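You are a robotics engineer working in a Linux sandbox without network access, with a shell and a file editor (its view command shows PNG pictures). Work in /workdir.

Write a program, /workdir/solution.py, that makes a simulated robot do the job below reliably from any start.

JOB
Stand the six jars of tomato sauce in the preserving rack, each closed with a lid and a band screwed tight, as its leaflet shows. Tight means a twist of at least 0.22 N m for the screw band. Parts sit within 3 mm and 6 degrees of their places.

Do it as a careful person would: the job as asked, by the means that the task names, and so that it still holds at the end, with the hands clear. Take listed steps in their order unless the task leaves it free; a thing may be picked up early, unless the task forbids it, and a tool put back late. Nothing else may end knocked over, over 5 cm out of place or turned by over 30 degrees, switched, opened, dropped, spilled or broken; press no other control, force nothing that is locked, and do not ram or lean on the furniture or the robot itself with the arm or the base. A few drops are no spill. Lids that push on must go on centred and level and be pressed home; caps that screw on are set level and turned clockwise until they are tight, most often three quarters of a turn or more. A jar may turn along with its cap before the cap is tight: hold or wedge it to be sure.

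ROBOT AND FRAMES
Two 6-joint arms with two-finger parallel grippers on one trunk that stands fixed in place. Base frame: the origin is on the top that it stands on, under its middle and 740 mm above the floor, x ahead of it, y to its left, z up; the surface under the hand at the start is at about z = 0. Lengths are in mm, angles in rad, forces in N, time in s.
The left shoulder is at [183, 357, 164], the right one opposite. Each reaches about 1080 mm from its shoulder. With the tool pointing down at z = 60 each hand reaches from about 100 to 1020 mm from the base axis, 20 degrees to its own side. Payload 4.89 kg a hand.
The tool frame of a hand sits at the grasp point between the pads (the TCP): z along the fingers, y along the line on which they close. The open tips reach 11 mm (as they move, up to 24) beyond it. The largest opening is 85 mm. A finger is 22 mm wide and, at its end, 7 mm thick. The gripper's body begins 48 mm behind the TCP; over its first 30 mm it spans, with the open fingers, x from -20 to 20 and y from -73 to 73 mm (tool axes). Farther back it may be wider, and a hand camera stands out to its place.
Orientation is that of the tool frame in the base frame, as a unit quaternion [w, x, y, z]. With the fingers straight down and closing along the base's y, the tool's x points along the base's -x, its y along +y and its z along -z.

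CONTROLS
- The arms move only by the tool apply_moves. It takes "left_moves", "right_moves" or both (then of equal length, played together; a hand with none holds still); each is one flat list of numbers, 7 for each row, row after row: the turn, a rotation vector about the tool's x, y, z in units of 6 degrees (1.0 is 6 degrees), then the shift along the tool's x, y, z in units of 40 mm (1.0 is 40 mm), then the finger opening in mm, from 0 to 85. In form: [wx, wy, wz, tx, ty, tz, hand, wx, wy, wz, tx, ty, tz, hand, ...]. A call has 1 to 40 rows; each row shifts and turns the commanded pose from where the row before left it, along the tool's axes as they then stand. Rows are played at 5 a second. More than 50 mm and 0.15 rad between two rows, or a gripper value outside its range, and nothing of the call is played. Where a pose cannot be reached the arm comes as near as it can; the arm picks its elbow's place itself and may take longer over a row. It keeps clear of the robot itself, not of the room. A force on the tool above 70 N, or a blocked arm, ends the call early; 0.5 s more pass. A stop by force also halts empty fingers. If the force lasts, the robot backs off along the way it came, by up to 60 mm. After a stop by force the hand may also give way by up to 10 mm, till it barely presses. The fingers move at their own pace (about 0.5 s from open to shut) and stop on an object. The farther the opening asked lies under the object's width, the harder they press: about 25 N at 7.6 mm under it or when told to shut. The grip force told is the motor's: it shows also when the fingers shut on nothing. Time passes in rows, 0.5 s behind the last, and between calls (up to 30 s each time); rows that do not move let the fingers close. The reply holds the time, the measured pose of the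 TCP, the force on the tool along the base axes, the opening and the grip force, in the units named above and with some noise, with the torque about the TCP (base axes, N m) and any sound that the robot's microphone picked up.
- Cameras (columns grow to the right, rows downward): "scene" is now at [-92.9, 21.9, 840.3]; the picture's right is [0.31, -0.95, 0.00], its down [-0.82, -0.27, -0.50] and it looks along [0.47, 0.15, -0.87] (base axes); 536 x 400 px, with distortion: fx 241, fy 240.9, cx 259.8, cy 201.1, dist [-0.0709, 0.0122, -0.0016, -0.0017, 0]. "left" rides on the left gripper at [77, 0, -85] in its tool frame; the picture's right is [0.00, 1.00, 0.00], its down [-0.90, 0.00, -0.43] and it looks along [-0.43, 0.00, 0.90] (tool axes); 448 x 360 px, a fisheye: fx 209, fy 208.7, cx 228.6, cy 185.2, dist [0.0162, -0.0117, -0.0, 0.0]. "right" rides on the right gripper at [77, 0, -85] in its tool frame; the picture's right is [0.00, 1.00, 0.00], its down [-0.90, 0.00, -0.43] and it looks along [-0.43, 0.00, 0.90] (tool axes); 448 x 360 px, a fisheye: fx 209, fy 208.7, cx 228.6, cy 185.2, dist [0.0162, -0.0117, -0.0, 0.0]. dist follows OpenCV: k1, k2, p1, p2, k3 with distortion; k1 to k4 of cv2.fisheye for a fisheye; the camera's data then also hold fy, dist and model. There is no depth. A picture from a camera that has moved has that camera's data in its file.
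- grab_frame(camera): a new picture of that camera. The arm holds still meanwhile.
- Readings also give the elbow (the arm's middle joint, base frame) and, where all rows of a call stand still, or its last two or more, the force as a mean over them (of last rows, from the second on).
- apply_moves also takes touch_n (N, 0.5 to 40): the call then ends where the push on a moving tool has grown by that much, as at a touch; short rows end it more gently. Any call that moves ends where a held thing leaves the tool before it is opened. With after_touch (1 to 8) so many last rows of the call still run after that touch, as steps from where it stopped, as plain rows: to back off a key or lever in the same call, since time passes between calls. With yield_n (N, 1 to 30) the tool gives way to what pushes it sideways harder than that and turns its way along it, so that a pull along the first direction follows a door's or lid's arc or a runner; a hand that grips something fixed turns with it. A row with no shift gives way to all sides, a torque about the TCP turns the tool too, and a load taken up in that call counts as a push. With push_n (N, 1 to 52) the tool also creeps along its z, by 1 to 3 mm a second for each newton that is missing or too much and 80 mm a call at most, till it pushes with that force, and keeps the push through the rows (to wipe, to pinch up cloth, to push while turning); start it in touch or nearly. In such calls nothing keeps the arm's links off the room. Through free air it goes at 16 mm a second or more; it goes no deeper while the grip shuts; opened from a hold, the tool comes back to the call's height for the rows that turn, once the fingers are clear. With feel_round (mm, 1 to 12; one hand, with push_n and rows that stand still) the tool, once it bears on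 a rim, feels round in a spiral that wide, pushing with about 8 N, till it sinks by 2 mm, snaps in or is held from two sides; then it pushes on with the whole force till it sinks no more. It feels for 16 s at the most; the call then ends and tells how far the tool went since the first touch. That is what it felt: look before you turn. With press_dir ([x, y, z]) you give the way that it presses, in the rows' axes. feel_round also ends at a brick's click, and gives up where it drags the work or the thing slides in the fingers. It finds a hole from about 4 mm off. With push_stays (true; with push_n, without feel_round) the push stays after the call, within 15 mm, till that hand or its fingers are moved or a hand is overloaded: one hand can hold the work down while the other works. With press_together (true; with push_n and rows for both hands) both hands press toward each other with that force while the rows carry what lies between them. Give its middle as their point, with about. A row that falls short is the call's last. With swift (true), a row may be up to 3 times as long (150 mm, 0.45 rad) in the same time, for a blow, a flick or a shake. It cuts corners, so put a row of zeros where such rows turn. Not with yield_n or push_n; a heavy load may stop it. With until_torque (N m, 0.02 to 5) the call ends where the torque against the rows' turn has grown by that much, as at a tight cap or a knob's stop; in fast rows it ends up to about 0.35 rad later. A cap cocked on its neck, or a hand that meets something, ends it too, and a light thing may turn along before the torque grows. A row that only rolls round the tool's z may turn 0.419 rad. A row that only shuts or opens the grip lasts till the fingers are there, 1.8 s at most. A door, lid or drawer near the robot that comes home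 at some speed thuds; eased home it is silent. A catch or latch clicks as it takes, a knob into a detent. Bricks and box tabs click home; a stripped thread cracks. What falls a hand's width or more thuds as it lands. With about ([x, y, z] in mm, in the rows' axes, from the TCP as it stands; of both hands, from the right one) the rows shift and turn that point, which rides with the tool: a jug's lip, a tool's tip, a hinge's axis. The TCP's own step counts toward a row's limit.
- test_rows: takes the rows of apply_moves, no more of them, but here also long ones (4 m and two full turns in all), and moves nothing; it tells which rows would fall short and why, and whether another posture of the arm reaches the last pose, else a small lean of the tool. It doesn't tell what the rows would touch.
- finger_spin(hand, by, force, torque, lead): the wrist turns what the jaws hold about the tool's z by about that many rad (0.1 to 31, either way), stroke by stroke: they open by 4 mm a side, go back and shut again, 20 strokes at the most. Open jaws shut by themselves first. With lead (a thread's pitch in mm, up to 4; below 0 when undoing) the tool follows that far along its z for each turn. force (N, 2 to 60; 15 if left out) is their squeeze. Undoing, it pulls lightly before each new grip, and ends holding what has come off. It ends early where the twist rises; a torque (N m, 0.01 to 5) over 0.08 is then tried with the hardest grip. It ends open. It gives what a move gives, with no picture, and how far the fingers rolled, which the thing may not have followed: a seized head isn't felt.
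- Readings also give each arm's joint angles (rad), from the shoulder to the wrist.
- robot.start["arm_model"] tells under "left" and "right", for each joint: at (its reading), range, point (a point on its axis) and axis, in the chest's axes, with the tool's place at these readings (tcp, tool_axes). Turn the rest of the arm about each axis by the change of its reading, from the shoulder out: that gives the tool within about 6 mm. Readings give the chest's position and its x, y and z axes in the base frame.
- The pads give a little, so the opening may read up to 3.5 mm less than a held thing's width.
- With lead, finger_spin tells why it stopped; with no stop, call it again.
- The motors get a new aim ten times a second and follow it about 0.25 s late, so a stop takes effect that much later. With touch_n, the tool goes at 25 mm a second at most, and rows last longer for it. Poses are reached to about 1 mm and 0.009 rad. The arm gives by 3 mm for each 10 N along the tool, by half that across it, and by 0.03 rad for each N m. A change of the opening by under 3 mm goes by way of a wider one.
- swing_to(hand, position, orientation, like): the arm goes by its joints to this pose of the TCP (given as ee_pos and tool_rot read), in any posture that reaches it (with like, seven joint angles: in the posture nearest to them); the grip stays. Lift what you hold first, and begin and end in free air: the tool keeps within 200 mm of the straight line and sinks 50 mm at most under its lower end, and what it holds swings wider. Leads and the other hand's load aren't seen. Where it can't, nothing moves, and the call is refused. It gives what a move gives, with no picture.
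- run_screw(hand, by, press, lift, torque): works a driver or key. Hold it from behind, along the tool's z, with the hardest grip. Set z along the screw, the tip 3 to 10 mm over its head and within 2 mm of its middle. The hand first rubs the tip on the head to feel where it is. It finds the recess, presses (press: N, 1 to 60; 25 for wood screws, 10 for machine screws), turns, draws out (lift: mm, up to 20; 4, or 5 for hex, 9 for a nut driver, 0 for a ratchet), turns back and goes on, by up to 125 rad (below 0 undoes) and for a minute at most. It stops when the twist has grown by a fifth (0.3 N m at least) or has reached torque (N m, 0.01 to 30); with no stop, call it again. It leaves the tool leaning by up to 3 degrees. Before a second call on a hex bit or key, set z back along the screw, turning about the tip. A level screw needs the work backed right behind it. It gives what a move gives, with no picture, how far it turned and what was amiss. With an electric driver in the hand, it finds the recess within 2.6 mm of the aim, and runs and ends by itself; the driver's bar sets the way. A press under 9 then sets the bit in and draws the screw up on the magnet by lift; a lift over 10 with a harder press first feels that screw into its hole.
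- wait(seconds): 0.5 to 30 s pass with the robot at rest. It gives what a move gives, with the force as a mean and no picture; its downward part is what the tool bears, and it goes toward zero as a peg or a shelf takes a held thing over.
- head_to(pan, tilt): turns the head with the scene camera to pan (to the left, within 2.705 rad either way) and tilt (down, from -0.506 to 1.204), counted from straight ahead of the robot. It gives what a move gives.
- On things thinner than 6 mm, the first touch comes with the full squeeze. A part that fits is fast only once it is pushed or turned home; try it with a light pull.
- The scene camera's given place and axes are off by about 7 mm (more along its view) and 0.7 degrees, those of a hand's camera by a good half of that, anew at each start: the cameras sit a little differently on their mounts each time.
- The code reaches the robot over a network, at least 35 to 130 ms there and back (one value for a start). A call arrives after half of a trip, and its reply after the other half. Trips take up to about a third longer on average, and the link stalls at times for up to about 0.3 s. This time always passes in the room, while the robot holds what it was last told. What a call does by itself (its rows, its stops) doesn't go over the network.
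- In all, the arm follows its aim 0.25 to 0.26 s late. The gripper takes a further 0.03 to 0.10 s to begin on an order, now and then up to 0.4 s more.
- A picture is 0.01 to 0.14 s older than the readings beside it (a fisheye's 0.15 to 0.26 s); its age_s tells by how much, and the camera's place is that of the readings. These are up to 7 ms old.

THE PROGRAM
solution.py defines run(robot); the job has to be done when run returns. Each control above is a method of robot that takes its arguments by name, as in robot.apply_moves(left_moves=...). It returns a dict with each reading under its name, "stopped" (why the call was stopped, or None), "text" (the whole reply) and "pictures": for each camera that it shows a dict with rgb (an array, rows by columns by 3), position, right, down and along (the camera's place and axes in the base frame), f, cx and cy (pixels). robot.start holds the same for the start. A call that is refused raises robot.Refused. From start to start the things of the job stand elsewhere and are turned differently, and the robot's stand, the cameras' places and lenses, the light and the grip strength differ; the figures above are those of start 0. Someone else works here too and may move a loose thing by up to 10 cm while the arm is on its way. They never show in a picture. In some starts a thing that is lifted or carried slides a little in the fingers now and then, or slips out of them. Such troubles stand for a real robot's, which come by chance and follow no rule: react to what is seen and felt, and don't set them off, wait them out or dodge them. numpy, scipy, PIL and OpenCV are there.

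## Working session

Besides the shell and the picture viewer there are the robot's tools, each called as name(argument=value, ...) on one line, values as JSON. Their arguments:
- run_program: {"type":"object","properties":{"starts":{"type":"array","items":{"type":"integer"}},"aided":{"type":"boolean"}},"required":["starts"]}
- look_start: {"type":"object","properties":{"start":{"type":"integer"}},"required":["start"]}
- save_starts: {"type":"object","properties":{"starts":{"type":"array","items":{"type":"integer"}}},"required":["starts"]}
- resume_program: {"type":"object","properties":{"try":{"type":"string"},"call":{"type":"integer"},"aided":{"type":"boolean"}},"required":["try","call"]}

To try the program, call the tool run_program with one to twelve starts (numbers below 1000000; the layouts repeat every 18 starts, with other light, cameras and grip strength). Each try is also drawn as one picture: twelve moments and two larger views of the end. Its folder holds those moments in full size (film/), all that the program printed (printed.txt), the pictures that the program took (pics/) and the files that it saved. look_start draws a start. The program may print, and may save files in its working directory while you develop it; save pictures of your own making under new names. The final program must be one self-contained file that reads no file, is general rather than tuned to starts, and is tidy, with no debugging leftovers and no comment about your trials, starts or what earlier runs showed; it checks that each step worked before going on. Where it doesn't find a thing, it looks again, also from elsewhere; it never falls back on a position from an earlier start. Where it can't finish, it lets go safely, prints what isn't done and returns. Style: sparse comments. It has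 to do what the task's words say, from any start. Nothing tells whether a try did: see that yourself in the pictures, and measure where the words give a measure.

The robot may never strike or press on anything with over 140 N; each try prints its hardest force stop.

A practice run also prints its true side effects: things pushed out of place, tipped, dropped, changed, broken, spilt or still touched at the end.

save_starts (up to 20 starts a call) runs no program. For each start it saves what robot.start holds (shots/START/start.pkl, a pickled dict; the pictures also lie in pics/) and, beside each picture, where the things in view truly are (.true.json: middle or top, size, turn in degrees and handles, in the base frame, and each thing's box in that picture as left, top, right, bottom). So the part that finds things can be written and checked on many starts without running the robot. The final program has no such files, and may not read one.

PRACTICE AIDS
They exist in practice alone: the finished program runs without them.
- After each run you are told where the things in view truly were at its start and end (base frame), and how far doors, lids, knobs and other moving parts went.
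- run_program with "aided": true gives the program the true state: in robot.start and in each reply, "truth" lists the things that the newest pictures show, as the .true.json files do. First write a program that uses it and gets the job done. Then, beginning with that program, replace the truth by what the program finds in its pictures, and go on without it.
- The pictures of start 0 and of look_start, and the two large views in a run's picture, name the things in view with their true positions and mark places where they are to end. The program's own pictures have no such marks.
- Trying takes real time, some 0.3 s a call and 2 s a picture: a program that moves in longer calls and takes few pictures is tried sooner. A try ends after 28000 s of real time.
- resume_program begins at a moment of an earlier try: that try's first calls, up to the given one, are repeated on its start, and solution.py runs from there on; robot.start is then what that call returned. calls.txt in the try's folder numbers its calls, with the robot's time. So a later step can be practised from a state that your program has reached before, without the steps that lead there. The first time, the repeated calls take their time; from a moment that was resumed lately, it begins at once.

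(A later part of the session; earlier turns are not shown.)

```bash
cd /workdir && cat src/f_job.py src/x_dev.py
```

```text
# ---------------------------------------------------------------- the job

THREAD_LEAD, BAND_TOP, SEATED, TIGHT, HARD_PRESS = 4., 85., .17, .32, 52.
TIP_OPENING, TIP_LENGTH, SIDE_GIVE = 28., 23.5, .15
CARRY_HEIGHT, CLOSE_LOOKS, MOST_TRIES = 26., 3, 5


class Job:
    def __init__(self, robot):
        self.robot, self.driver = robot, Driver(robot)
        self.planner = Planner(self.driver)
        self.room, self.rack = self.planner.room, self.planner.rack
        self.mounts = {arm.name: np.zeros(6) for arm in self.driver.arms}
        self.close_looks = dict.fromkeys(self.mounts, 0)
        self.tints, self.landmarks, self.band_tops, self.tight = {}, [], {}, set()

    def picture(self, arm):
        self.driver.move(arm, [arm.pose] * 2)
        return View(self.robot.grab_frame(camera=arm.name)['pictures'][arm.name], self.mounts[arm.name])

    def look(self, arm):
        view = self.picture(arm)
        classify(view, self.tints[arm.name])
        return view

    def reach(self, arm, goal):
        """Goes to the goal if there is a way."""
        self.driver.catch_up(arm)
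        corners = self.planner.route(arm, arm.unwound(goal))
        if corners is not None:
            self.driver.follow(arm, corners, 45 if arm.held is None else 30)
        return corners is not None

    def go(self, arm, goal):
        if not self.reach(arm, goal):
            raise Trouble(f'the {arm.name} hand finds no way')

    def park(self, arm, bearing=0.):
        goal = arm.parked(bearing)
        if np.linalg.norm(arm.pose[:3] - goal[:3]) > 10 and not self.reach(arm, goal):
            other = self.driver.other(arm)
            self.go(other, other.parked(0))
            self.go(arm, goal)

    def first_glance(self):
        view = View(self.robot.start['pictures']['scene'], np.zeros(6))
        classify(view, wood_tint([view]))
        for arm in self.driver.arms:
            blank_out(view, np.concatenate(arm.body(arm.pose[None])[:2], 1)[0])
        self.room.left_wall, self.room.back_wall = find_walls(bare_bench(view))

    def tour(self, shift):
        """Pictures of the whole bench from both hands."""
        self.room.set_heights(np.where(level_grid(Room.X, Room.Y)[..., 0] > 420, 240., 110.))
        stations = {'left': ((540, 230, -1.), (330, 240, 1.2), (520, 560, 1.3), (290, 520, -1.4)),
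                    'right': ((540, 800, 1.), (300, 700, -.9), (330, 1000, 1.3))}
        views = []
        for arm in self.driver.arms:
            self.park(self.driver.other(arm))
            self.driver.grip(arm, 85.)
            own = [self.picture(arm)] if arm.pose[2] > 500 else []
            for x, from_wall, yaw in stations[arm.name]:
                y = np.clip(self.room.left_wall - from_wall, -400, arm.base[1] + 560)
                if self.reach(arm, np.r_[np.array([x, y]) + self.planner.random.normal(0, shift, 2), 340, yaw, .3]):
                    own.append(self.picture(arm))
                    classify(own[-1], wood_tint(own))
                    self.room.left_wall = max(self.room.left_wall, find_walls(bare_bench(own[-1]))[0])
            if not own:
                raise Trouble(f'the {arm.name} hand gets no view of the bench')
            self.tints[arm.name] = wood_tint(own)
            for view in own:
                classify(view, self.tints[arm.name])
            views += own
        return views

    def survey(self, shift=0.):
        """Finds the rack, the loose parts and whatever else is in the way."""
        views, rack = self.tour(shift), self.rack
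        kinds = STEPS if any(rack.filled) else (*STEPS, RACK)
        groups = gather([seen for view in views for kind in kinds for seen in detect(view, kind)])
        if not self.landmarks and len(groups) > 5:
            calibrate(groups, list(self.mounts.values()))
            groups = gather([seen for view in views for kind in kinds for seen in detect(view, kind)])
            calibrate(groups, list(self.mounts.values()))
        self.landmarks += groups
        found = [Part(group[0].kind, np.median([seen.again() for seen in group], 0), group) for group in groups]
        rack.at = next((part.at for part in found if part.kind is RACK), rack.at)
        if rack.at is None or not any(rack.locate(view)
                                      for view in sorted(views, key=lambda view: apart(view.position, rack.at))):
            raise Trouble('the rack is not to be seen')
        loose = [[part for part in found if part.kind is kind and apart(part.at, rack.at) > 110] for kind in STEPS]
        self.planner.parts = [part for step, parts in enumerate(loose)
                              for part in parts[:sum(count <= step for count in rack.filled)]]
        bare = np.any([bare_bench(view) for view in views], 0)
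        known = [post[:3] for post in self.planner.posts()] + [[*arm.base[:2], 100] for arm in self.driver.arms]
        self.room.left_wall, self.room.back_wall = find_walls(bare)
        self.room.set_heights(guess_heights(bare, np.array(known + [[0, 0, 66]]) + [0, 0, 24]))
        note('survey', len(views), self.room.left_wall, self.room.back_wall, rack.at, np.degrees(rack.turn), [sum(p.kind is k for p in self.planner.parts) for k in STEPS], *self.mounts.values())  #dev

    def refine_mounts(self, arm, view):
        """Adds what a hand sees from close by to the calibration of its camera."""
        if self.close_looks[arm.name] < CLOSE_LOOKS:
            self.close_looks[arm.name] += 1
            for part in self.planner.parts:
                seen = fit(view, part.kind, part.at, 3)
                if part.sightings and seen and seen.support > .6 and apart(seen.at, part.at) < 4:
                    part.sightings.append(seen)
            calibrate(self.landmarks, list(self.mounts.values()))

    def find_rack(self, arm):
        self.driver.rise(arm, 200)
        for aside in (0, 1, -1, 2, -2):
            yaw = arm.bearing(self.rack.at)[0] + aside
            if self.reach(arm, np.r_[self.rack.at[:2] + 77 * unit(yaw), 270, yaw, arm.pose[4]]):
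                if self.rack.locate(self.look(arm)):
                    note('rack found', self.rack.at, np.degrees(self.rack.turn))  #dev
                    return
        raise Trouble('the rack is not to be seen')

    def check_grip(self, arm):
        kind = arm.held.kind
        if abs(self.driver.read(arm, 'opening') - 2 * kind.radius + .6) > 2.8:
            raise Trouble(f'the {kind.name} is not held as it should be')

    def pick(self, arm, part, pose):
        driver, kind, grip = self.driver, part.kind, GRIPS[part.kind]
        arm.opening = grip.wide
        self.go(arm, self.planner.viewpoint(arm, self.planner.hover(arm, pose)))
        view = self.look(arm)
        self.refine_mounts(arm, view)
        seen = fit(view, kind, part.at, 7)
        note('pick', kind.name, part.at, seen and (seen.at - part.at, seen.support, truth_error(kind, seen.at)))  #dev
        if seen is None or seen.support < .4 or apart(seen.at, part.at) > 7:
            raise Trouble(f'a {kind.name} is no longer where it was')
        part.at, part.sightings = seen.at, None
        pose = holding(kind, part.at, *pose[3:])
        self.go(arm, self.planner.hover(arm, pose))
        driver.follow(arm, [pose], 25)
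        driver.settle(arm, pose)
        driver.grip(arm, 2 * kind.radius - 14)
        driver.move(arm, [pose] * 2)
        self.planner.parts.remove(part)
        arm.take(part, *driver.measured(arm))
        note('took', driver.read(arm, 'opening'), driver.read(arm, 'finger_force'), driver.read(arm, 'ft_force'), arm.foot)  #dev
        self.check_grip(arm)
        driver.rise(arm, pose[2] + CARRY_HEIGHT, 16)
        self.check_grip(arm)

    def over(self, arm, foot, pose):
        """The pose, turned like this one, that brings the held part's foot to this place."""
        return np.r_[foot - frames(pose) @ arm.foot, pose[3:]]

    def lower(self, arm, pose, entry):
        """Lowers the held part till it stands; pose is where that should be, entry how far above it may catch."""
        driver = self.driver
        self.go(arm, raised(pose, entry + 14))
        driver.follow(arm, [raised(pose, entry + 4)])
        driver.settle(arm, raised(pose, entry + 4))
        high = driver.touch(arm, pose[2] - 5, 5) - pose[2]
        if entry and high > entry / 2:
            driver.feel_in(arm)
            high = driver.touch(arm, pose[2] - 5, 5) - pose[2]
        note('lowered', high, driver.read(arm, 'ee_pos') - pose[:3])  #dev
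        self.check_grip(arm)
        if entry and not -2.5 < high < entry / 2:
            raise Trouble(f'the {arm.held.kind.name} does not go into its place')

    def let_go(self, arm):
        """Opens the hand, rises clear and returns where the part's foot was left."""
        position, axes = self.driver.measured(arm)
        foot = position + axes @ arm.foot
        self.driver.grip(arm, GRIPS[arm.held.kind].loose)
        arm.drop()
        self.driver.rise(arm, self.planner.hover(arm, arm.pose)[2], 20)
        return foot * [1, 1, 0]

    def set_down(self, arm, spots):
        part, pitch = arm.held, arm.held_pitch
        for spot in spots:
            poses, cost = self.planner.holds(arm, part.kind, spot, (pitch,))
            if np.isfinite(cost[0]):
                self.lower(arm, self.over(arm, spot.at, poses[0]), 0)
                part.at = self.let_go(arm)
                self.planner.parts.append(part)
                return
        raise Trouble(f'there is no room to set the {part.kind.name} down')

    def aim_at_slot(self, arm):
        """Brings the held part up to the rack and measures the place where it is to go."""
        kind, grip = arm.held.kind, GRIPS[arm.held.kind]
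        for _ in range(3):
            options = [(place, *self.planner.holds(arm, kind, place, (arm.held_pitch,)))
                       for place in self.planner.slots(kind)]
            place, poses, cost = min(options, key=lambda option: option[2][0] + apart(option[0].at, arm.pose) / 200)
            if not np.isfinite(cost[0]):
                break
            self.go(arm, self.planner.viewpoint(arm, raised(poses[0], grip.entry - grip.seat + 14)))
            view = self.look(arm)
            self.check_grip(arm)
            note_held(self, arm, view)  #dev
            at = self.rack.measure(view, place.slot)
            note('seat', place.slot, poses[0], arm.pose, at is not None and (at - place.at, truth_error(kind, at, True)))  #dev
            if at is not None:
                return place.slot, self.over(arm, at + grip.seat * UP, poses[0])
            self.find_rack(arm)
        raise Trouble(f'no place in the rack is found for the {kind.name}')

    def fit_part(self, arm):
        kind, grip = arm.held.kind, GRIPS[arm.held.kind]
        slot, pose = self.aim_at_slot(arm)
        self.lower(arm, pose, grip.entry - grip.seat)
        if kind is BAND:
            self.start_thread(arm, slot)
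        self.rack.fill(slot, self.let_go(arm))
        if kind is LID:
            self.press_lid(arm, slot)

    def press_lid(self, arm, slot):
        driver = self.driver
        corner = frames(arm.pose) @ [-FINGER_SIDE * np.sign(round(arm.pose[4], 1)), 0, TIP_LENGTH]
        pose = np.r_[self.rack.jar(slot) + (GRIPS[LID].seat + LID.height) * UP - corner, arm.pose[3:]]
        arm.opening = 16.
        driver.follow(arm, [raised(pose, 11)])
        high = driver.touch(arm, pose[2] - 6, 12) - pose[2]
        note('lid pressed', high)  #dev
        driver.lift_off(arm, pose[2] + 35)
        if not -3 < high < 3:
            raise Trouble('a lid does not sit home')

    def start_thread(self, arm, slot):
        """Turns the held band onto the thread as far as there is room."""
        driver = self.driver
        poses = arm.pose - np.arange(1, 25)[:, None] * [0, 0, 0, .1, 0]
        room = self.planner.clearance(arm, without=Place(arm.pose, slot), opening=GRIPS[BAND].loose, load=NO_LOAD)
        driver.roll(arm, -.1 * np.cumprod(room(poses) > 1).sum(), .2, push_n=6)
        driver.catch_up(arm)
        self.band_tops[slot] = arm.pose[2] - arm.foot[2] + BAND.height
        note('started', arm.pose, self.band_tops[slot], driver.read(arm, 'ft_force'), driver.read(arm, 'ft_torque'))  #dev

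    def press_and_turn(self, arm, push, turn=0., **options):
        """Pushes down and turns clockwise, giving way to the sideways force; returns why it stopped, if it did."""
        driver = self.driver
        relieved = arm.pose + np.r_[SIDE_GIVE * driver.read(arm, 'ft_force')[:2], 0, 0, 0]
        turned = relieved - [0, 0, 0, turn, 0]
        stopped = driver.play(arm, np.linspace(relieved, turned, 5), push_n=push, **options)
        note('twist', push, turn, driver.read(arm, 'ft_torque'), driver.read(arm, 'ft_force'), driver.read(arm, 'ee_pos'), driver.read(arm, 'opening'), stopped and stopped[30:50])  #dev
        return stopped or ''

    def twist_hard(self, arm, room):
        """Holds the jar fast by pressing it onto the rack, and turns; True once the band has taken the full twist."""
        driver, level = self.driver, arm.pose[2]
        for push, turn in [(18, 0), (35, 0), (HARD_PRESS, 0)] + [(HARD_PRESS, .3)] * int(min(room - .5, 2.5) / .3):
            if self.press_and_turn(arm, push, turn) or driver.read(arm, 'ee_pos')[2] < level - 7:
                break
            if turn and driver.read(arm, 'ft_torque')[2] > SEATED:
                self.press_and_turn(arm, push)
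                return 'torque' in self.press_and_turn(arm, push, .5, until_torque=TIGHT)
        return False

    def screw_down(self, arm, slot):
        """Turns the band by its top with the fingertips, first lightly till it is down, then hard."""
        driver = self.driver
        above = np.r_[self.rack.jar(slot) + (BAND_TOP + TIP_LENGTH + 16) * UP, 0, 0]
        arm.opening = TIP_OPENING
        first, last = self.planner.sweep(arm, slot, raised(above, -19))
        above[3] = first
        if apart(arm.pose, above) > 5 or not last - .1 < arm.pose[3] < first + .1 or abs(arm.pose[4]) > .05:
            self.go(arm, above)
        for _ in range(10):
            driver.follow(arm, [np.r_[above[:3], arm.pose[3], 0]])
            driver.roll(arm, first - arm.pose[3])
            at = self.rack.measure(self.look(arm), slot, band_top=self.band_tops[slot])
            note('band seen', slot, at is not None and (at[:2] - above[:2], truth_error(BAND, at, True)))  #dev
            if at is None:
                raise Trouble('a band is not where it was put')
            above[:2] = at[:2]
            near = raised(above, self.band_tops[slot] - BAND_TOP - 11)
            driver.follow(arm, [near])
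            driver.settle(arm, near)
            top = driver.touch(arm, above[2] - 22) - TIP_LENGTH
            note('band top', top, first - last, driver.read(arm, 'ee_pos')[:2] - at[:2])  #dev
            if not BAND_TOP - 3 < top < BAND_TOP + 8:
                raise Trouble('a band is not on its thread')
            if top > BAND_TOP + 1:
                turn = 2 * np.pi * (top - BAND_TOP) / THREAD_LEAD + .4
                driver.roll(arm, -min(turn, first - last), .3, push_n=8)
                note('ran', turn, driver.read(arm, 'ee_pos'), driver.read(arm, 'ft_force'), driver.read(arm, 'ft_torque'))  #dev
                top = driver.read(arm, 'ee_pos')[2] - TIP_LENGTH
            elif self.twist_hard(arm, first - last):
                self.tight.add(slot)
            self.band_tops[slot] = top
            driver.lift_off(arm, above[2])
            if slot in self.tight:
                return
        raise Trouble('a band does not get tight')

    def next_step(self):
        """Does the next thing that the leaflet asks for."""
        untight = [slot for slot in self.band_tops if slot not in self.tight]
        if untight:
            arm, park = self.planner.turner(untight[0])
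            self.park(self.driver.other(arm), park)
            self.screw_down(arm, untight[0])
            return
        transfer = self.planner.next_transfer(STEPS[min(self.rack.filled)])
        arm = transfer.arm
        note('transfer', arm.name, transfer.park, transfer.cost, transfer.pick, transfer.place)  #dev
        self.park(self.driver.other(arm), transfer.park)
        self.pick(arm, transfer.part, transfer.pick)
        if transfer.place.slot is None:
            self.set_down(arm, [transfer.place])
        else:
            self.fit_part(arm)

    def free_hands(self):
        """Sets down what is held and lifts the hands off the work."""
        for arm in self.driver.arms:
            self.driver.catch_up(arm)
            if arm.held and self.driver.read(arm, 'opening') > 2 * arm.held.kind.radius - 10:
                self.driver.rise(arm, arm.pose[2] + 25)
                self.set_down(arm, self.planner.spots(arm.pose))
            arm.drop()
            if arm.pose[2] < TRAVEL_Z:
                self.driver.lift_off(arm, TRAVEL_Z + 20)

    def work(self):
        self.first_glance()
        tries, sure = 0, False
        while len(self.tight) < 6:
            progress = sum(self.rack.filled) + len(self.tight)
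            try:
                if not sure:
                    self.free_hands()
                    self.survey(25. * (tries > 1))
                sure = True
                self.next_step()
            except (Trouble, self.robot.Refused) as trouble:
                print(f'{trouble}; looking again')
                note('TROUBLE', trouble)  #dev
                sure = False
            tries = 0 if sum(self.rack.filled) + len(self.tight) > progress else tries + 1
            if tries > MOST_TRIES:
                raise Trouble('no further step succeeds')

    def finish(self):
        self.free_hands()
        for arm in sorted(self.driver.arms, key=lambda arm: arm.pose[2]):
            self.park(arm)


def run(robot):
    job = Job(robot)
    for stage in (job.work, job.finish):
        try:
            stage()
        except (Trouble, robot.Refused) as trouble:
            print(f'Giving up: {trouble}')
    missing = [f'{sum(count <= step for count in job.rack.filled)} {kind.name}s not fitted'
               for step, kind in enumerate(STEPS) if min(job.rack.filled) <= step]
    if len(job.tight) < 6:
        print('Not done:', ', '.join([*missing, f'{6 - len(job.tight)} bands not tight']))
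    else:
        print('All six jars stand in the rack, closed and tight.')


# dev harness
import pickle, time, traceback
DEV = dict(meta=[], truth=None, robot=None, clock=0, log=open('log.txt', 'w'), t0=time.time())
np.set_printoptions(precision=2, suppress=True, linewidth=200)
def fmt(a):
    if isinstance(a, (float, np.floating)): return '%.3g' % a if abs(a) < 100 else '%.1f' % a
    if isinstance(a, (tuple, list)): return '(' + ' '.join(map(fmt, a)) + ')'
    if isinstance(a, np.ndarray) and a.ndim == 0: return fmt(float(a))
    if isinstance(a, np.ndarray) and a.ndim == 1: return '[' + ' '.join('%.2f' % v for v in a) + ']'
    return str(a)
def note(*a):
    print('%.0f c%d p%d' % (DEV['clock'], DEV.get('calls', 0), len(DEV['meta']) - 1), *map(fmt, a), file=DEV['log'], flush=True)
    if DEV['meta']: DEV['meta'][-1].setdefault('notes', []).append(a[0])
def truth_error(kind, at, seat=False):
    T = DEV['truth']
    if not T: return None
    if seat and kind is JAR:
        t = [t for t in T if 'rack' in t['name']]
        if not t: return None
        c = np.array(t[0]['centre'][:2]) + 68.5 * unit(np.radians(t[0]['yaw']) + np.arange(6) * np.pi / 3)
    else:
        name = {JAR: 'sauce', LID: 'lid', BAND: 'band'}[STEPS[STEPS.index(kind) - 1] if seat else kind]
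        c = np.array([t['centre'][:2] for t in T if name in t['name']] + [[9999, 9999]], float)
    d = at[:2] - c[apart(c, at).argmin()]
    return d if np.hypot(*d) < 20 else None
def note_held(job, arm, view=None):
    view = view or job.look(arm)
    p, R = job.driver.measured(arm); foot = p + R @ arm.foot
    ways = np.array([[*-unit(arm.pose[3]), 0], R[:, 1]])
    s = fit(view, arm.held.kind, foot, 4, ways)
    DEV['meta'][-1].update(held=(arm.held.kind.name, foot, arm.foot))
    note('held', s and (ways @ (s.at - foot), s.support))
def note_after(job, arm, slot, kind):
    view = job.look(arm); at = job.rack.jar(slot)
    s = fit(view, kind, at + GRIPS[kind].seat * UP, 4)
    DEV['meta'][-1].update(after=(kind.name, slot))
    note('after', kind.name, s and (s.at[:2] - at[:2], s.support), truth_error(kind, at))
class Spy:
    def __init__(self, robot): self.robot = robot; self.start = robot.start; self.Refused = robot.Refused
    def __getattr__(self, name):
        def call(**k):
            r = getattr(self.robot, name)(**k)
            DEV['clock'] = r.get('clock', DEV['clock']); DEV['calls'] = DEV.get('calls', 0) + 1
            if name == 'apply_moves' and r['stopped'] and 'as much as was asked' not in r['stopped']: note('STOPPED', r['stopped'])
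            if name == 'apply_moves' and any('sound' in key or 'hear' in key for key in r): note('SOUND', *[v for key, v in r.items() if 'sound' in key or 'hear' in key])
            if name == 'grab_frame':
                c = k['camera']; p = dict(r['pictures'][c]); p['png'] = cv2.imencode('.png', p.pop('rgb'))[1].tobytes()
                DEV['truth'] = r.get('truth'); job = DEV['job']; rack = job.rack
                DEV['meta'].append(dict(tag='', cam=c, shot=p, truth=r.get('truth'), mount=job.mounts[c].copy(), tint=job.tints.get(c), clock=DEV['clock'],
                    rack=(None if rack.at is None else rack.at.copy(), rack.turn, list(rack.filled), rack.play.copy()),
                    parts=[(q.kind.name, q.at.copy()) for q in job.planner.parts],
                    reading={k: v for k, v in job.driver.reading.items() if k not in ('pictures', 'truth', 'text', 'arm_model')}))
            return r
        return call
_init, _run = Job.__init__, run
def init(self, robot):
    _init(self, robot); DEV['job'] = self
Job.__init__ = init
MOST_TRIES = 3
def run(robot):
    try: _run(Spy(robot))
    except Exception: print(traceback.format_exc()[-900:])
    finally:
        note('end', 'real', time.time() - DEV['t0'], 'cpu', time.process_time()); pickle.dump(DEV['meta'], open('meta.pkl', 'wb'))
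```

```bash
cd /workdir && cat lg.sh && cat tmp/pk2.py && cat tmp/pk.py && cat tmp/meta.py && cat tmp/mock.py && ls tmp runs | head -150
```

```text
#!/bin/bash
grep -E '^[0-9]+ c' runs/$1/log.txt | grep -vE "${2:- (settle|touch|felt|took|after|ring|below) }" | sed -E 's/stopped in row [0-9]+ \((left|right) hand\): //; s/; the commanded.*measured one//; s/ 0\.00\]/]/g; s/Place\(at=array\(//; s/,  *0\. *\]\),//; s/the force on the tool changed.*tool got/T/' | cut -c1-150
import sys; sys.path.insert(0,'tmp'); from pk import *
import glob,re,itertools
def views():
    f='tmp/pickviews.pkl'
    if os.path.exists(f): return pickle.load(open(f,'rb'))
    out=[]
    for d in sorted(glob.glob('runs/01[34]_*')+glob.glob('runs/020_*')):
        M=load(d[5:])
        for l in open(d+'/log.txt'):
            w=l.split()
            if len(w)>4 and w[3]=='pick':
                m=M[int(w[2][1:])]; at=np.array(list(map(float,re.search(r'\[([^\]]*)\]',l).group(1).split())))
                c=np.array([t['centre'][:2] for t in m['truth'] if {'jar':'sauce'}.get(w[4],w[4]) in t['name']]+[[9999,9999]])
                t=c[apart(c,at).argmin()]
                out.append((d[5:]+':'+w[2],w[4],at,t,{k:m[k] for k in('shot','mount','tint')}))
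    pickle.dump(out,open(f,'wb')); return out
def search(score,at,reach=7.):
    S=[]
    for steps in (np.arange(-reach,reach+.1,.7),np.linspace(-.8,.8,9)):
        P=at+level_grid(steps,steps).reshape(-1,3); S.append(score(P)); at=P[S[-1].argmax()]
    return at,S[1].max(),S[1].max()-np.median(S[0])
def hull_match(v,kind,P,colour,width):
    rim,n=outline(v,P.mean(0)+kind.points(),48); px=v.project(P[:,None]+rim-P.mean(0))
    return (np.tanh((sample(v.maps[colour],px-width*n)-sample(v.maps[colour],px+width*n))/.25)*v.shows(px)).mean(-1)
if __name__=='__main__':
    V=[(n,at,t,vw(m)) for n,k,at,t,m in views() if k=='jar']
    here=np.array([apart(at,t)<7 for n,at,t,v in V]); print(len(V),here.sum())
    def rep(name,f):
        R=[f(v,at) for n,at,t,v in V]; e=np.array([apart(r[0],t) for r,(n,at,t,v) in zip(R,V)])[here]; s=np.array([r[1] for r in R]); u=np.array([r[2] for r in R])
        print(name,'err',np.percentile(e,[50,90,100]).round(2),'score',np.percentile(s[here],[0,5,50]).round(2),'absent',s[~here].max().round(2),'sure',u[here].min().round(2),u[~here].max().round(2),V[np.flatnonzero(here)[e.argmax()]][0])
    def old(v,at):
        s=fit(v,JAR,at,7); return (s.at,s.support,0) if s else (at,0,0)
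    rep('old',old)
    for col,w in (('sauce',.8),('sauce',1.5),('red',1.5),('red',2.5)):
        rep(f'hull {col} {w}',lambda v,at:search(lambda P:hull_match(v,JAR,P,col,w),at))
        rep(f'circ {col} {w}',lambda v,at:search(lambda P:edge_match(v,col,P,23.8,51,1,w),at))
        rep(f'both {col} {w}',lambda v,at:search(lambda P:(edge_match(v,col,P,23.8,51,1,w)+hull_match(v,JAR,P,col,w))/2,at))
import sys,os; sys.path.insert(0,'tmp'); from meta import *
src=open('solution.py').read(); os.chdir('tmp'); exec(src); os.chdir('..')
note=lambda *a:None
def vw(m):
    v=View(m['shot'],m['mount']); classify(v,m['tint']); return v
if __name__=='__main__':
    ims=[]
    for a in sys.argv[1:]:
        r,i,x,y=a.split(','); m=load(r if '_' in r else '020_start'+r)[int(i)]; v=vw(m); at=np.array([float(x),float(y),0])
        c=v.project(at+JAR.middle()).astype(int); 
        im=np.pad(v.rgb,((80,80),(80,80),(0,0)))[c[1]:c[1]+160,c[0]:c[0]+160]; red=np.pad(v.maps['red'],80)[c[1]:c[1]+160,c[0]:c[0]+160]
        im=cv2.resize(im,(320,320)); red=cv2.resize(np.dstack([red*255]*3).astype(np.uint8),(320,320))
        for p in (v.project(outline(v,at+JAR.points())[0])-c+80)*2: cv2.circle(red,tuple(p.astype(int)),1,(0,255,0))
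        ims+=[label(im,a),red]
    montage(ims,4)
import pickle,cv2,numpy as np,sys
def load(run):
    M=pickle.load(open(f'runs/{run}/meta.pkl','rb'))
    for m in M:
        if 'shot' in m: m['shot']['rgb']=cv2.imdecode(np.frombuffer(m['shot'].pop('png'),np.uint8),1)
    return M
def montage(ims,cols=4,path='tmp/m1.png',size=None):
    if size: ims=[cv2.resize(i,size,interpolation=cv2.INTER_CUBIC) if i.shape[1::-1]!=size else i for i in ims]
    ims=list(ims)+[0*ims[0]]*(-len(ims)%cols)
    cv2.imwrite(path,np.vstack([np.hstack(ims[i:i+cols]) for i in range(0,len(ims),cols)])[...,::-1])
def label(im,t): return cv2.putText(np.ascontiguousarray(im).copy(),str(t),(4,14),0,.5,(255,255,0),1)
if __name__=='__main__':
    M=load(sys.argv[1]); sel=eval(sys.argv[2]) if len(sys.argv)>2 else range(len(M))
    montage([label(M[i]['shot']['rgb'],f"{i} {M[i]['cam']} {M[i]['tag']}") for i in sel],size=(448,360))
import sys,glob,pickle,os,time; sys.path.insert(0,'tmp'); from meta import load
src=open('solution.py').read(); os.chdir('tmp'); exec(src); os.chdir('..')
OUT=pickle.load(open('tmp/ba.pkl','rb'))
class Mock:
    class Refused(Exception): pass
    def __init__(s,start):
        s.start=start; s.t=0; s.st={h:[np.array(start[h+'_ee_pos']),Rotation.from_quat(np.roll(start[h+'_tool_rot'],-1)).as_matrix()] for h in('left','right')}
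    def test_rows(s,**k): return {}
    def apply_moves(s,**k):
        h='left' if 'left_moves' in k else 'right'; p,R=s.st[h]; rows=np.reshape(k[h+'_moves'],(-1,7)); assert 1<=len(rows)<=40
        for r in rows:
            a=np.linalg.norm(r[:3])*np.radians(6); pure=np.abs(r[[0,1,3,4,5]]).max()<1e-4
            assert np.linalg.norm(r[3:6])*40<=50 and a<=(.419 if pure else .15),r
            p=p+R@r[3:6]*40; R=R@Rotation.from_rotvec(r[:3]*np.radians(6)).as_matrix()
        s.st[h]=[p,R]; s.t+=.2*len(rows)+.6
        return {'stopped':None,'clock':s.t,h+'_ee_pos':p,h+'_tool_rot':np.roll(Rotation.from_matrix(R).as_quat(),1)}
def world(run):
    f='tmp/world_%s.pkl'%run
    if not os.path.exists(f):
        M=[m for m in load(run) if m['tag'] in('survey','park') and m['cam']!='scene']; V=[]
        for c in('left','right'):
            own=[View(m['shot'],OUT[run][0][c]) for m in M if m['cam']==c]; t=wood_tint(own)
            for v in own: classify(v,t)
            V+=own
        pickle.dump((np.any([bare_bench(v) for v in V],0),[t['yaw'] for m in M for t in m['truth'] if 'rack' in t['name']][0]),open(f,'wb'))
    return pickle.load(open(f,'rb'))
def survey(self,shift):
    bare,yaw=world(RUN); K={k.name:k for k in STEPS}
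    if self.rack.at is None:
        self.rack.at=np.r_[[p for k,p in OUT[RUN][1] if k=='rack'][0],0]; self.rack.turn=np.radians(yaw)
        self.planner.parts=[Part(K[k],np.r_[p,0]) for k,p in OUT[RUN][1] if k!='rack']
        known=[post[:3] for post in self.planner.posts()]+[[*arm.base[:2],100] for arm in self.driver.arms]
        self.room.left_wall,self.room.back_wall=find_walls(bare); self.room.set_heights(guess_heights(bare,np.array(known+[[0,0,66]])+[0,0,24]))
Job.survey=survey; Job.look=lambda s,a:None; Job.check_grip=lambda s,a:None; Job.twist_hard=lambda s,a,r:.3
fit=lambda v,k,at,*a:Sighting(k,None,at,1,0); note_held=note_after=lambda *a:None; Rack.measure=lambda s,v,slot,**k:s.ring(slot); Job.refine_mounts=lambda *a:None
def touch(s,arm,z,force=4): s.move(arm,line(arm.pose,raised(arm.pose,z+(6 if arm.opening<=28 else 4)-arm.pose[2]),3)[1:]); return arm.pose[2]
Driver.touch=touch; EV=[]
def note(*a):
    if a[0]=='transfer': EV.append('%s%s%s%s'%(a[1][0].upper(),'' if not a[2] else '(%.1f)'%a[2],'' if not a[4][4] else '%+.2f'%a[4][4],'*' if a[5].slot is None else ''))
    elif a[0]=='no route': EV.append('NR')
    if V: print(*map(fmt,a))
V=len(sys.argv)>2
EX=[]; _play=Driver.play; _i=Job.__init__
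def ini(s,r): _i(s,r); s.driver.job=s
Job.__init__=ini
def play(s,arm,poses,**o):
    if arm.held and len(poses)>2:
        P=np.vstack([arm.pose,poses]); H=s.job.planner.harm(arm); flat=P[1:]*[1,1,0,1,1]; d=np.linalg.norm(np.diff(P[:,:2],axis=0),axis=1)
        EX.append((d.sum(),(d*(H(flat)>2)).sum(),len(d),((H(flat)>2)&(d>1)).sum()))
    return _play(s,arm,poses,**o)
Driver.play=play
for RUN in sorted(OUT):
    n=RUN.split('start')[1]
    if len(sys.argv)>1 and n not in sys.argv[1].split(','): continue
    r=Mock(pickle.load(open('shots/%s/start.pkl'%n,'rb'))); EV.clear(); EX.clear(); t=time.time(); _run(r); print(n,'%.0fs cpu %.0f'%(r.t,time.time()-t),np.sum(EX,0).round(),*EV,flush=True)
runs:
002_start4
003_start4
004_start4
005_start4
006_start4
007_start4
008_start4
009_start4
010_start2
010_start5
011_start0
011_start2
011_start5
012_start1
012_start10
012_start11
012_start13
012_start14
012_start16
012_start17
012_start3
012_start6
012_start7
012_start8
012_start9
013_start0
013_start10
013_start2
014_start0
014_start2
014_start5
014_start7
015_start0
016_start0
017_start0
018_start0
019_start0
020_start19
020_start21
020_start22
020_start24
020_start26
020_start27
020_start28
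020_start29
020_start30
020_start31
020_start32
020_start33
021_start21

tmp:
ba.pkl
ba.py
ba2.py
base.py
cal0.py
cc.py
col.py
cs.py
det.py
exp_head.py
floor.py
floor2.py
hard.py
hough.py
lay.py
log.txt
m1.png
m2.png
m3.png
meta.py
mock.py
mont.py
o1.txt
o2.txt
ov.py
pickviews.pkl
pk.py
pk2.py
plot.py
pole.py
probe.pkl
probe.py
rel.py
ring.py
scene0.png
scene1.png
scene2.png
solution_dev_014.py
t1.py
t2.py
t3.py
t4.py
t5.py
t6.py
t7.py
tk.py
wall.py
world_011_start0.pkl
world_011_start2.pkl
world_011_start5.pkl
world_012_start1.pkl
world_012_start10.pkl
world_012_start11.pkl
world_012_start13.pkl
world_012_start14.pkl
world_012_start16.pkl
world_012_start17.pkl
world_012_start3.pkl
world_012_start6.pkl
world_012_start7.pkl
world_012_start8.pkl
world_012_start9.pkl
zoom.py
```

View /workdir/start0/pics/000_scene.png

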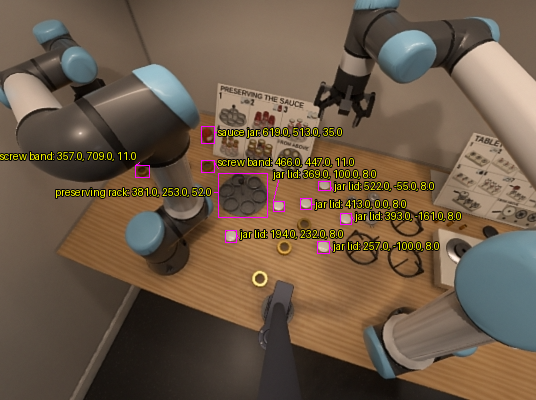

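```bash
cd /workdir && ./lg.sh 014_start0 " (settle|touch|felt|took|after|ring|below|measure|held|seat|pick) " | head -120
```

```text
41 c34 p7 locate 1.84 0.875 2.97 (0.192 0.333 0.363 0.224 0.36 0.338)
41 c34 p7 survey 8 840.0 790.0 [381.30 253.19] -23.5 (6 6 6) [0.01 0.01 -0.01 1.77 0.97 -4.60] [-0.00 0.00 0.00 -2.06 -0.46 5.75]
41 c34 p7 transfer left 0 4.92 [426.44 537.37 62.00 0.79] [436.37, 293.94 slot=1)
74 c62 p10 lowered 0.405 [-0.01 -0.77 0.41]
77 c64 p10 transfer left 0 4.01 [318.33 580.32 62.00 1.05] [318.48, 280.3  slot=3)
104 c90 p13 lowered 0.0974 [-0.06 -0.16 0.10]
107 c92 p13 transfer left 0 4.64 [569.68 617.54 62.00 0.79] [389.26, 184.23 slot=5)
134 c113 p16 lowered -0.0998 [0.31 -0.21 -0.10]
137 c115 p16 transfer left 0 8.53 [619.19 512.51 62.00 1.05] [373.95, 320.65 slot=2)
166 c141 p19 lowered 0.0983 [-0.54 -0.54 0.10]
169 c143 p19 transfer left 0 9.39 [219.70 391.41 59.55 -0.26 0.65] [326.14, 211.85 slot=4)
196 c166 p22 lowered -0.0924 [0.83 -0.61 -0.09]
199 c168 p22 transfer left 0 11.5 [112.24 554.76 59.55 0.79 0.65] [443.62, 225.08 slot=0)
206 c172 p23 TROUBLE a jar is no longer where it was
248 c206 p31 locate 1.03 0.703 3.44 (0.171 0.299 0.231 0.218 0.24 0.356)
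248 c206 p31 survey 8 840.0 790.0 [383.26 252.10] -23.5 (1 6 6) [0.01 0.01 -0.01 0.66 0.52 -4.75] [-0.00 0.00 0.00 -2.21 -0.56 5.67]
248 c206 p31 transfer left 0 10.4 [152.37 612.87 61.63 1.05 0.25] [446.08, 224.79 slot=0)
281 c233 p34 lowered -0.106 [0.92 -0.89 -0.11]
284 c235 p34 transfer left 0 3.63 [369.55 100.00 30.50 -1.31] [388.71, 184.95 slot=5)
302 c255 p37 lowered -0.101 [0.52 -0.80 -0.10]
308 c259 p37 lid pressed 0.7
311 c261 p37 transfer left 0 4.45 [412.63 -0.90 30.50 -0.52] [445.18, 225.49 slot=0)
334 c284 p40 lowered -0.298 [0.05 0.30 -0.30]
340 c288 p40 lid pressed 0.5
343 c290 p40 transfer left 0 5.15 [521.85 -55.40 30.50 -0.52] [372.3 , 321.96 slot=2)
372 c315 p43 lowered -0.00226 [-0.29 0.94 -0.00]
378 c319 p43 lid pressed 0.4
380 c321 p43 transfer left 0 5.16 [256.70 -101.06 30.50 -1.05] [325.19, 212.26 slot=4)
407 c344 p46 lowered 0 [0.35 0.39]
413 c348 p46 lid pressed 0.6
415 c350 p46 transfer left 0 6.08 [393.14 -161.07 30.50 0.00] [437.62, 293.05 slot=1)
444 c374 p49 lowered 0.206 [-0.47 0.77 0.21]
449 c378 p49 lid pressed 0.7
452 c380 p49 transfer left 0 5.21 [197.51 229.19 29.91 -0.52 0.25] [318.64, 280.32 slot=3)
476 c402 p52 lowered 0.277 [0.57 -0.41 0.28]
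481 c406 p52 lid pressed 0.729
484 c408 p52 transfer left 0 4.24 [465.33 446.75 34.00 0.52] [436.32, 294.25 slot=1)
509 c434 p55 lowered 4.8 [-0.04 0.30 4.80]
513 c435 p55 started [436.50 294.30 100.60 -1.77] 87.1 [1.50 0.50 4.10] [-0.01 0.06 0.01]
522 c441 p56 band seen 1 ([-1.10 0.20] [-1.55 -1.19])
526 c445 p56 band top 89.5 5.8 [-0.05 -1.11]
531 c446 p56 ran 7.47 [436.10 292.90 109.60] [0.60 0.30 8.30] [0.03 0.01 0.03]
538 c451 p57 band seen 1 ([0.40 -0.30] [-0.15 -0.49])
543 c455 p57 band top 86.3 5.8 [0.55 -1.01]
545 c456 p57 ran 2.44 [435.50 292.80 108.40] [-1.60 0.10 8.50] [0.02 0.11 0.04]
551 c461 p58 band seen 1 ([1.60 -0.50] [-1.55 0.01])
557 c466 p58 band top 85.2 5.8 [0.95 -0.21]
558 c467 p58 twist 18 0 [-0.04 0.16 -0.01] [-4.60 0.00 18.60] [438.60 292.90 108.40] 28.8
560 c468 p58 twist 35 0 [-0.20 0.28 0.03] [-7.80 -0.80 34.80] [438.70 293.50 108.10] 29.6
561 c469 p58 twist 52 0 [-0.13 0.28 -0.03] [-5.80 -0.70 52.00] [438.50 293.10 107.60] 32
563 c470 p58 twist 52 0.2 [-0.12 0.33 0.26] [-5.50 -0.60 50.60] [438.00 293.50 107.60] 31.7
564 c471 p58 twist 52 0.2 [-0.01 0.23 0.21] [-3.10 -0.40 52.70] [437.70 293.20 107.50] 32.2
566 c472 p58 twist 52 0.2 [0.00 0.23 0.27] [-2.80 -0.70 51.90] [437.30 292.80 107.40] 32.2
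568 c473 p58 twist 52 0.2 [0.06 0.22 0.20] [-3.70 -0.80 53.40] [436.50 292.90 107.60] 30.8
570 c474 p58 twist 52 0.2 [0.07 0.15 0.20] [-2.30 -0.10 50.90] [436.60 292.60 107.50] 30.9
572 c475 p58 twist 52 0.2 [-0.04 0.10 0.24] [-3.70 -0.30 51.70] [436.30 292.80 107.50] 30.9
573 c476 p58 twist 52 0.2 [0.00 0.14 0.25] [-4.20 -0.20 51.10] [436.40 292.80 107.50] 30.9
575 c477 p58 twist 52 0.2 [-0.02 0.00 0.20] [-2.70 1.20 50.00] [435.90 292.60 107.70] 30.9
576 c478 p58 twist 52 0.2 [-0.07 0.03 0.29] [-2.90 -0.10 52.30] [435.90 292.70 107.60] 31.5
578 c479 p58 twist 52 0.2 [-0.08 0.06 0.24] [-1.20 0.80 53.20] [436.00 292.90 107.60] 31.5
580 c480 p58 twist 52 0.2 [-0.14 0.05 0.24] [-2.20 1.20 52.20] [436.10 292.90 107.60] 31.5
583 c482 p58 transfer left 0 4.7 [319.52 -15.69 34.00 -0.79] [390.61, 184.85 slot=5)
607 c505 p61 lowered 0.311 [0.17 -0.24 0.31]
611 c506 p61 started [391.30 184.30 101.70 -2.81 -0.01] 88.6 [-3.10 3.20 4.10] [0.23 0.08 0.05]
620 c512 p62 band seen 5 ([-0.40 -0.50] [-0.05 -0.03])
625 c517 p62 band top 88.7 5.8 [-0.35 0.23]
630 c518 p62 ran 6.21 [391.20 185.00 108.60] [-1.50 0.70 6.50] [-0.02 0.01 0.07]
637 c523 p63 band seen 5 ([0.00 0.50] [-0.05 0.47])
640 c525 p63 band top 85.4 5.8 [0.15 0.33]
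641 c526 p63 twist 18 0 [0.04 0.18 0.04] [-4.50 2.20 18.90] [391.50 184.90 108.50] 28.9
643 c527 p63 twist 35 0 [-0.08 0.31 -0.01] [-6.70 0.80 35.40] [391.80 185.00 108.30] 29.7
644 c528 p63 twist 52 0 [-0.04 0.33 0.04] [-8.00 4.30 50.60] [391.70 184.70 107.90] 31.6
646 c529 p63 twist 52 0.2 [-0.08 0.38 0.26] [-4.90 1.60 51.90] [391.50 185.20 107.80] 31.6
648 c530 p63 twist 52 0.2 [0.05 0.21 0.32] [-2.70 1.00 50.90] [390.70 184.60 107.70] 31.6
649 c531 p63 twist 52 0.2 [0.05 0.22 0.20] [-3.00 0.20 51.40] [390.80 184.80 107.70] 31.6
652 c533 p63 transfer left 0 5.25 [210.63 33.00 34.00 -0.79] [319.44, 280.62 slot=3)
682 c557 p66 lowered 4.9 [-0.79 -0.30 4.90]
686 c558 p66 started [319.20 279.50 101.30 -0.72 -0.01] 88.9 [0.40 0.00 5.50] [-0.08 0.04 0.02]
693 c564 p67 band seen 3 ([0.70 -0.20] [1.91 -0.63])
699 c569 p67 band top 89.2 5.8 [0.69 -0.17]
704 c570 p67 ran 7 [320.60 279.50 109.60] [-3.90 0.40 6.70] [0.03 0.10 -0.02]
711 c575 p68 band seen 3 ([1.70 0.20] [1.61 -1.43])
715 c578 p68 band top 85.8 5.8 [-0.21 0.43]
716 c579 p68 twist 18 0 [-0.01 0.14 -0.01] [-5.10 1.00 17.30] [321.90 280.40 109.00] 29
718 c580 p68 twist 35 0 [-0.01 0.25 0.01] [-8.50 1.60 37.30] [321.70 280.20 108.80] 30.5
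720 c581 p68 twist 52 0 [-0.11 0.27 0.03] [-7.10 1.20 52.70] [321.80 280.80 108.40] 31
721 c582 p68 twist 52 0.2 [0.01 0.25 0.03] [-4.90 1.90 51.90] [321.60 280.30 108.30] 31
723 c583 p68 twist 52 0.2 [-0.17 0.28 0.05] [-3.20 -1.50 52.30] [321.60 280.50 108.20] 31
725 c584 p68 twist 52 0.2 [-0.08 0.27 0.05] [-2.50 -1.50 51.70] [321.20 280.20 108.00] 31
726 c585 p68 twist 52 0.2 [0.05 0.10] [-1.30 -1.70 50.90] [320.60 280.10 107.80] 31
728 c586 p68 twist 52 0.2 [0.13 0.06 0.06] [-2.60 1.00 51.30] [320.60 280.00 107.60] 31
729 c587 p68 twist 52 0.2 [0.04 0.00 0.19] [-2.00 -1.20 53.50] [320.30 280.30 107.50] 31.8
731 c588 p68 twist 52 0.2 [0.04 -0.01 0.22] [-1.80 2.10 51.30] [320.20 280.30 107.60] 31.5
732 c589 p68 twist 52 0.2 [0.01 -0.01 0.21] [-2.90 2.90 51.60] [320.20 280.80 107.60] 31.5
734 c590 p68 twist 52 0.2 [-0.08 -0.08 0.22] [-2.10 0.10 53.30] [320.00 280.90 107.60] 31.7
736 c591 p68 twist 52 0.2 [-0.20 -0.13 0.24] [0.00 0.10 52.60] [319.80 281.10 107.50] 32
737 c592 p68 twist 52 0.2 [-0.29 -0.13 0.27] [0.60 1.00 54.00] [320.10 281.10 107.60] 31.5
744 c598 p69 band seen 3 ([-1.90 0.20] [1.71 -1.23])
748 c601 p69 band top 85.2 5.8 [0.69 0.03]
750 c602 p69 twist 18 0 [0.08 0.12 -0.01] [-2.90 1.20 18.80] [321.10 279.60 108.30] 28.5
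751 c603 p69 twist 35 0 [-0.13 0.26] [-6.00 0.20 36.20] [321.50 280.20 107.90] 30.6
753 c604 p69 twist 52 0 [-0.09 0.30] [-6.90 0.40 52.30] [321.90 279.90 107.60] 31.6
754 c605 p69 twist 52 0.2 [0.03 0.19 0.23] [-0.50 -1.30 51.10] [322.30 279.80 107.70] 31
756 c606 p69 twist 52 0.2 [0.10 0.17 0.21] [-1.60 -1.10 52.80] [322.10 280.00 107.60] 31.4
757 c607 p69 twist 52 0.2 [0.07 0.12 0.31] [-1.70 -1.70 53.30] [321.50 279.60 107.70] 31.4
759 c608 p69 twist 52 0.2 [0.13 0.03 0.23] [-1.10 0.60 51.30] [321.10 279.20 107.70] 31.2
760 c609 p69 twist 52 0.2 [-0.03 0.19 0.19] [-2.40 -3.10 51.80] [321.00 279.50 107.70] 31.4
762 c610 p69 twist 52 0.2 [0.09 0.01 0.22] [-2.10 2.40 50.60] [320.60 279.20 107.50] 31.4
764 c611 p69 twist 52 0.2 [0.03 0.00 0.22] [-2.40 -1.00 50.50] [320.40 279.50 107.50] 31.4
765 c612 p69 twist 52 0.2 [-0.01 -0.03 0.25] [-3.00 -0.70 53.00] [319.80 279.50 107.40] 31.8
767 c613 p69 twist 52 0.2 [-0.02 0.03 0.17] [-3.20 -0.70 53.50] [320.10 279.50 107.40] 32
768 c614 p69 twist 52 0.2 [0.04 -0.02 0.28] [-0.20 1.40 52.80] [319.80 279.20 107.40] 31.8
770 c615 p69 twist 52 0.2 [-0.01 0.00 0.24] [1.20 2.70 52.40] [319.80 279.50 107.40] 31.8
776 c621 p70 band seen 3 ([0.20] [-0.09 -0.23])
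782 c626 p70 band top 85.2 5.8 [0.89 -1.77]
783 c627 p70 twist 18 0 [-0.16 0.09 -0.04] [-2.00 -1.40 19.80] [321.60 278.40 108.20] 28.7
785 c628 p70 twist 35 0 [-0.12 0.16 0.02] [-2.80 -0.10 33.50] [321.50 278.20 108.00] 29.4
786 c629 p70 twist 52 0 [0.02 0.29 -0.03] [-6.40 0.00 50.20] [322.00 278.10 107.50] 31.5
788 c630 p70 twist 52 0.2 [0.00 0.25 0.28] [-3.90 -0.60 51.20] [322.20 277.90 107.40] 32
789 c631 p70 twist 52 0.2 [-0.07 0.17 0.30] [-4.20 -2.60 54.20] [321.10 277.70 107.40] 32.4
```

```bash
cd /workdir && for s in 26 27; do echo == $s; ./lg.sh 020_start$s " (settle|felt|took|after|ring|below|measure|seat|pick|twist|locate) " | tail -42; done
```

```text
== 26
687 c515 p67 touch T [217.20 98.00 108.90] [-1.20 0.00 1.20]
687 c515 p67 band top 85.4 5.8 [0.30 -0.93]
700 c522 p67 STOPPED the torque grew by the amount asked
702 c523 p67 transfer left 0 5.14 [365.45 -104.57 34.00 -0.26] [280.11, 122.21 slot=5)
720 c540 p69 held ([0.30 -0.15] 0.922)
727 c545 p69 touch T [279.00 122.60 101.90] [-0.40 -0.30 1.10]
727 c545 p69 lowered -0.102 [0.50 -0.77 -0.10]
730 c546 p69 started [279.40 122.60 100.60 -2.04 -0.00] 88.6 [-1.50 0.00 5.20] [0.01 -0.03 0.03]
738 c552 p70 band seen 5 ([1.20 -0.20] [0.86 -1.07])
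744 c557 p70 touch T [281.50 123.40 112.40] [0.20 0.10 0.70]
744 c557 p70 band top 88.9 5.8 [0.64 0.47]
749 c558 p70 ran 6.53 [281.20 123.40 108.70] [-1.10 -1.80 5.60] [0.00 -0.03 0.02]
756 c563 p71 band seen 5 ([-0.50 0.90] [0.36 -1.17])
760 c566 p71 touch T [280.00 123.90 109.10] [0.30 -0.10 1.10]
760 c566 p71 band top 85.6 5.8 [-0.36 0.07]
772 c573 p71 STOPPED the torque grew by the amount asked
773 c574 p71 transfer left 0 5.49 [441.95 -81.23 34.00 -0.79] [289.82, 191.37 slot=0)
793 c591 p73 held ([0.20 0.15] 0.938)
801 c597 p73 touch T [293.00 187.40 107.20] [-0.10 0.10 -0.30]
801 c597 p73 lowered 4 [1.10 -0.70 4.00]
804 c598 p73 started [292.20 188.10 104.00 -3.25] 90.8 [-4.00 -0.20 2.20] [0.01 0.17 -0.03]
812 c604 p74 band seen 0 ([0.30 1.10] [1.88 0.16])
816 c607 p74 touch T [293.40 189.10 113.90] [0.00 -0.20 1.10]
816 c607 p74 band top 90.4 5.8 [0.52 -0.06]
821 c608 p74 ran 8.88 [293.40 188.50 110.00] [-1.10 0.40 6.00] [0.03 0.07 -0.03]
828 c613 p75 band seen 0 ([-0.50 1.40] [-0.62 0.56])
832 c616 p75 touch T [292.40 190.60 110.00] [-0.80 -0.40 0.80]
832 c616 p75 band top 86.5 5.8 [0.02 0.04]
834 c617 p75 ran 2.76 [291.50 189.90 108.50] [-2.50 -0.20 7.80] [-0.03 0.12 0.02]
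840 c622 p76 band seen 0 ([-0.50 -0.00] [-0.12 0.56])
843 c624 p76 touch T [292.40 190.60 108.90] [0.40 -0.10 1.90]
843 c624 p76 band top 85.4 5.8 [0.52 0.04]
852 c630 p76 STOPPED the torque grew by the amount asked
856 c632 p76 STOPPED the held thing left the tool
856 c632 p76 TROUBLE the left arm was stopped: the held thing left the tool
902 c668 p84 survey 8 740.0 790.0 [225.99 167.63] 19 (0 0 3) [-0.00 0.01 0.00 -6.77 -1.23 -5.65] [0.00 0.01 0.00 1.02 1.40 -2.27]
902 c668 p84 transfer left 0 7.5 [478.26 582.88 34.00 0.79] [239.06, 234.87 slot=1)
924 c684 p86 held ([-2.41 0.10] 0.938)
932 c690 p86 touch T [240.00 235.90 100.00] [0.60 -0.60 1.30]
932 c690 p86 lowered -2.9 [0.06 0.50 -2.90]
932 c690 p86 TROUBLE the band does not go into its place
958 c713 p86 end real 1430.4 cpu 44.2
== 27
41 c34 p7 survey 8 640.0 790.0 [334.97 34.89] 25 (6 6 6) [-0.01 0.00 0.00 -3.27 -0.32 -8.79] [0.00 0.00 0.00 -1.96 0.00 -5.85]
41 c34 p7 transfer right 0 2.87 [312.14 235.83 62.00 1.05] [340.94, 103.13 slot=1)
61 c51 p9 held ([0.13 0.30] 0.5)
70 c58 p9 touch T [340.70 103.50 67.50] [-0.50 0.20 -1.50]
70 c58 p9 lowered 0.403 [0.09 0.06 0.40]
73 c60 p9 transfer right 0 3.55 [453.31 190.08 62.00 -0.52] [397.05,  65.04 slot=0)
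90 c77 p11 held ([-1.20 -0.15] 0.547)
99 c84 p11 touch T [397.80 64.10 66.80] [-0.20 0.20 -3.10]
99 c84 p11 lowered 0.405 [0.25 -0.49 0.41]
102 c86 p11 transfer right 0 4.03 [425.27 284.84 62.00 1.05] [278.86,  74.98 slot=2)
120 c102 p13 TROUBLE the jar is not held as it should be
143 c124 p13 end real 193.1 cpu 9.21
```

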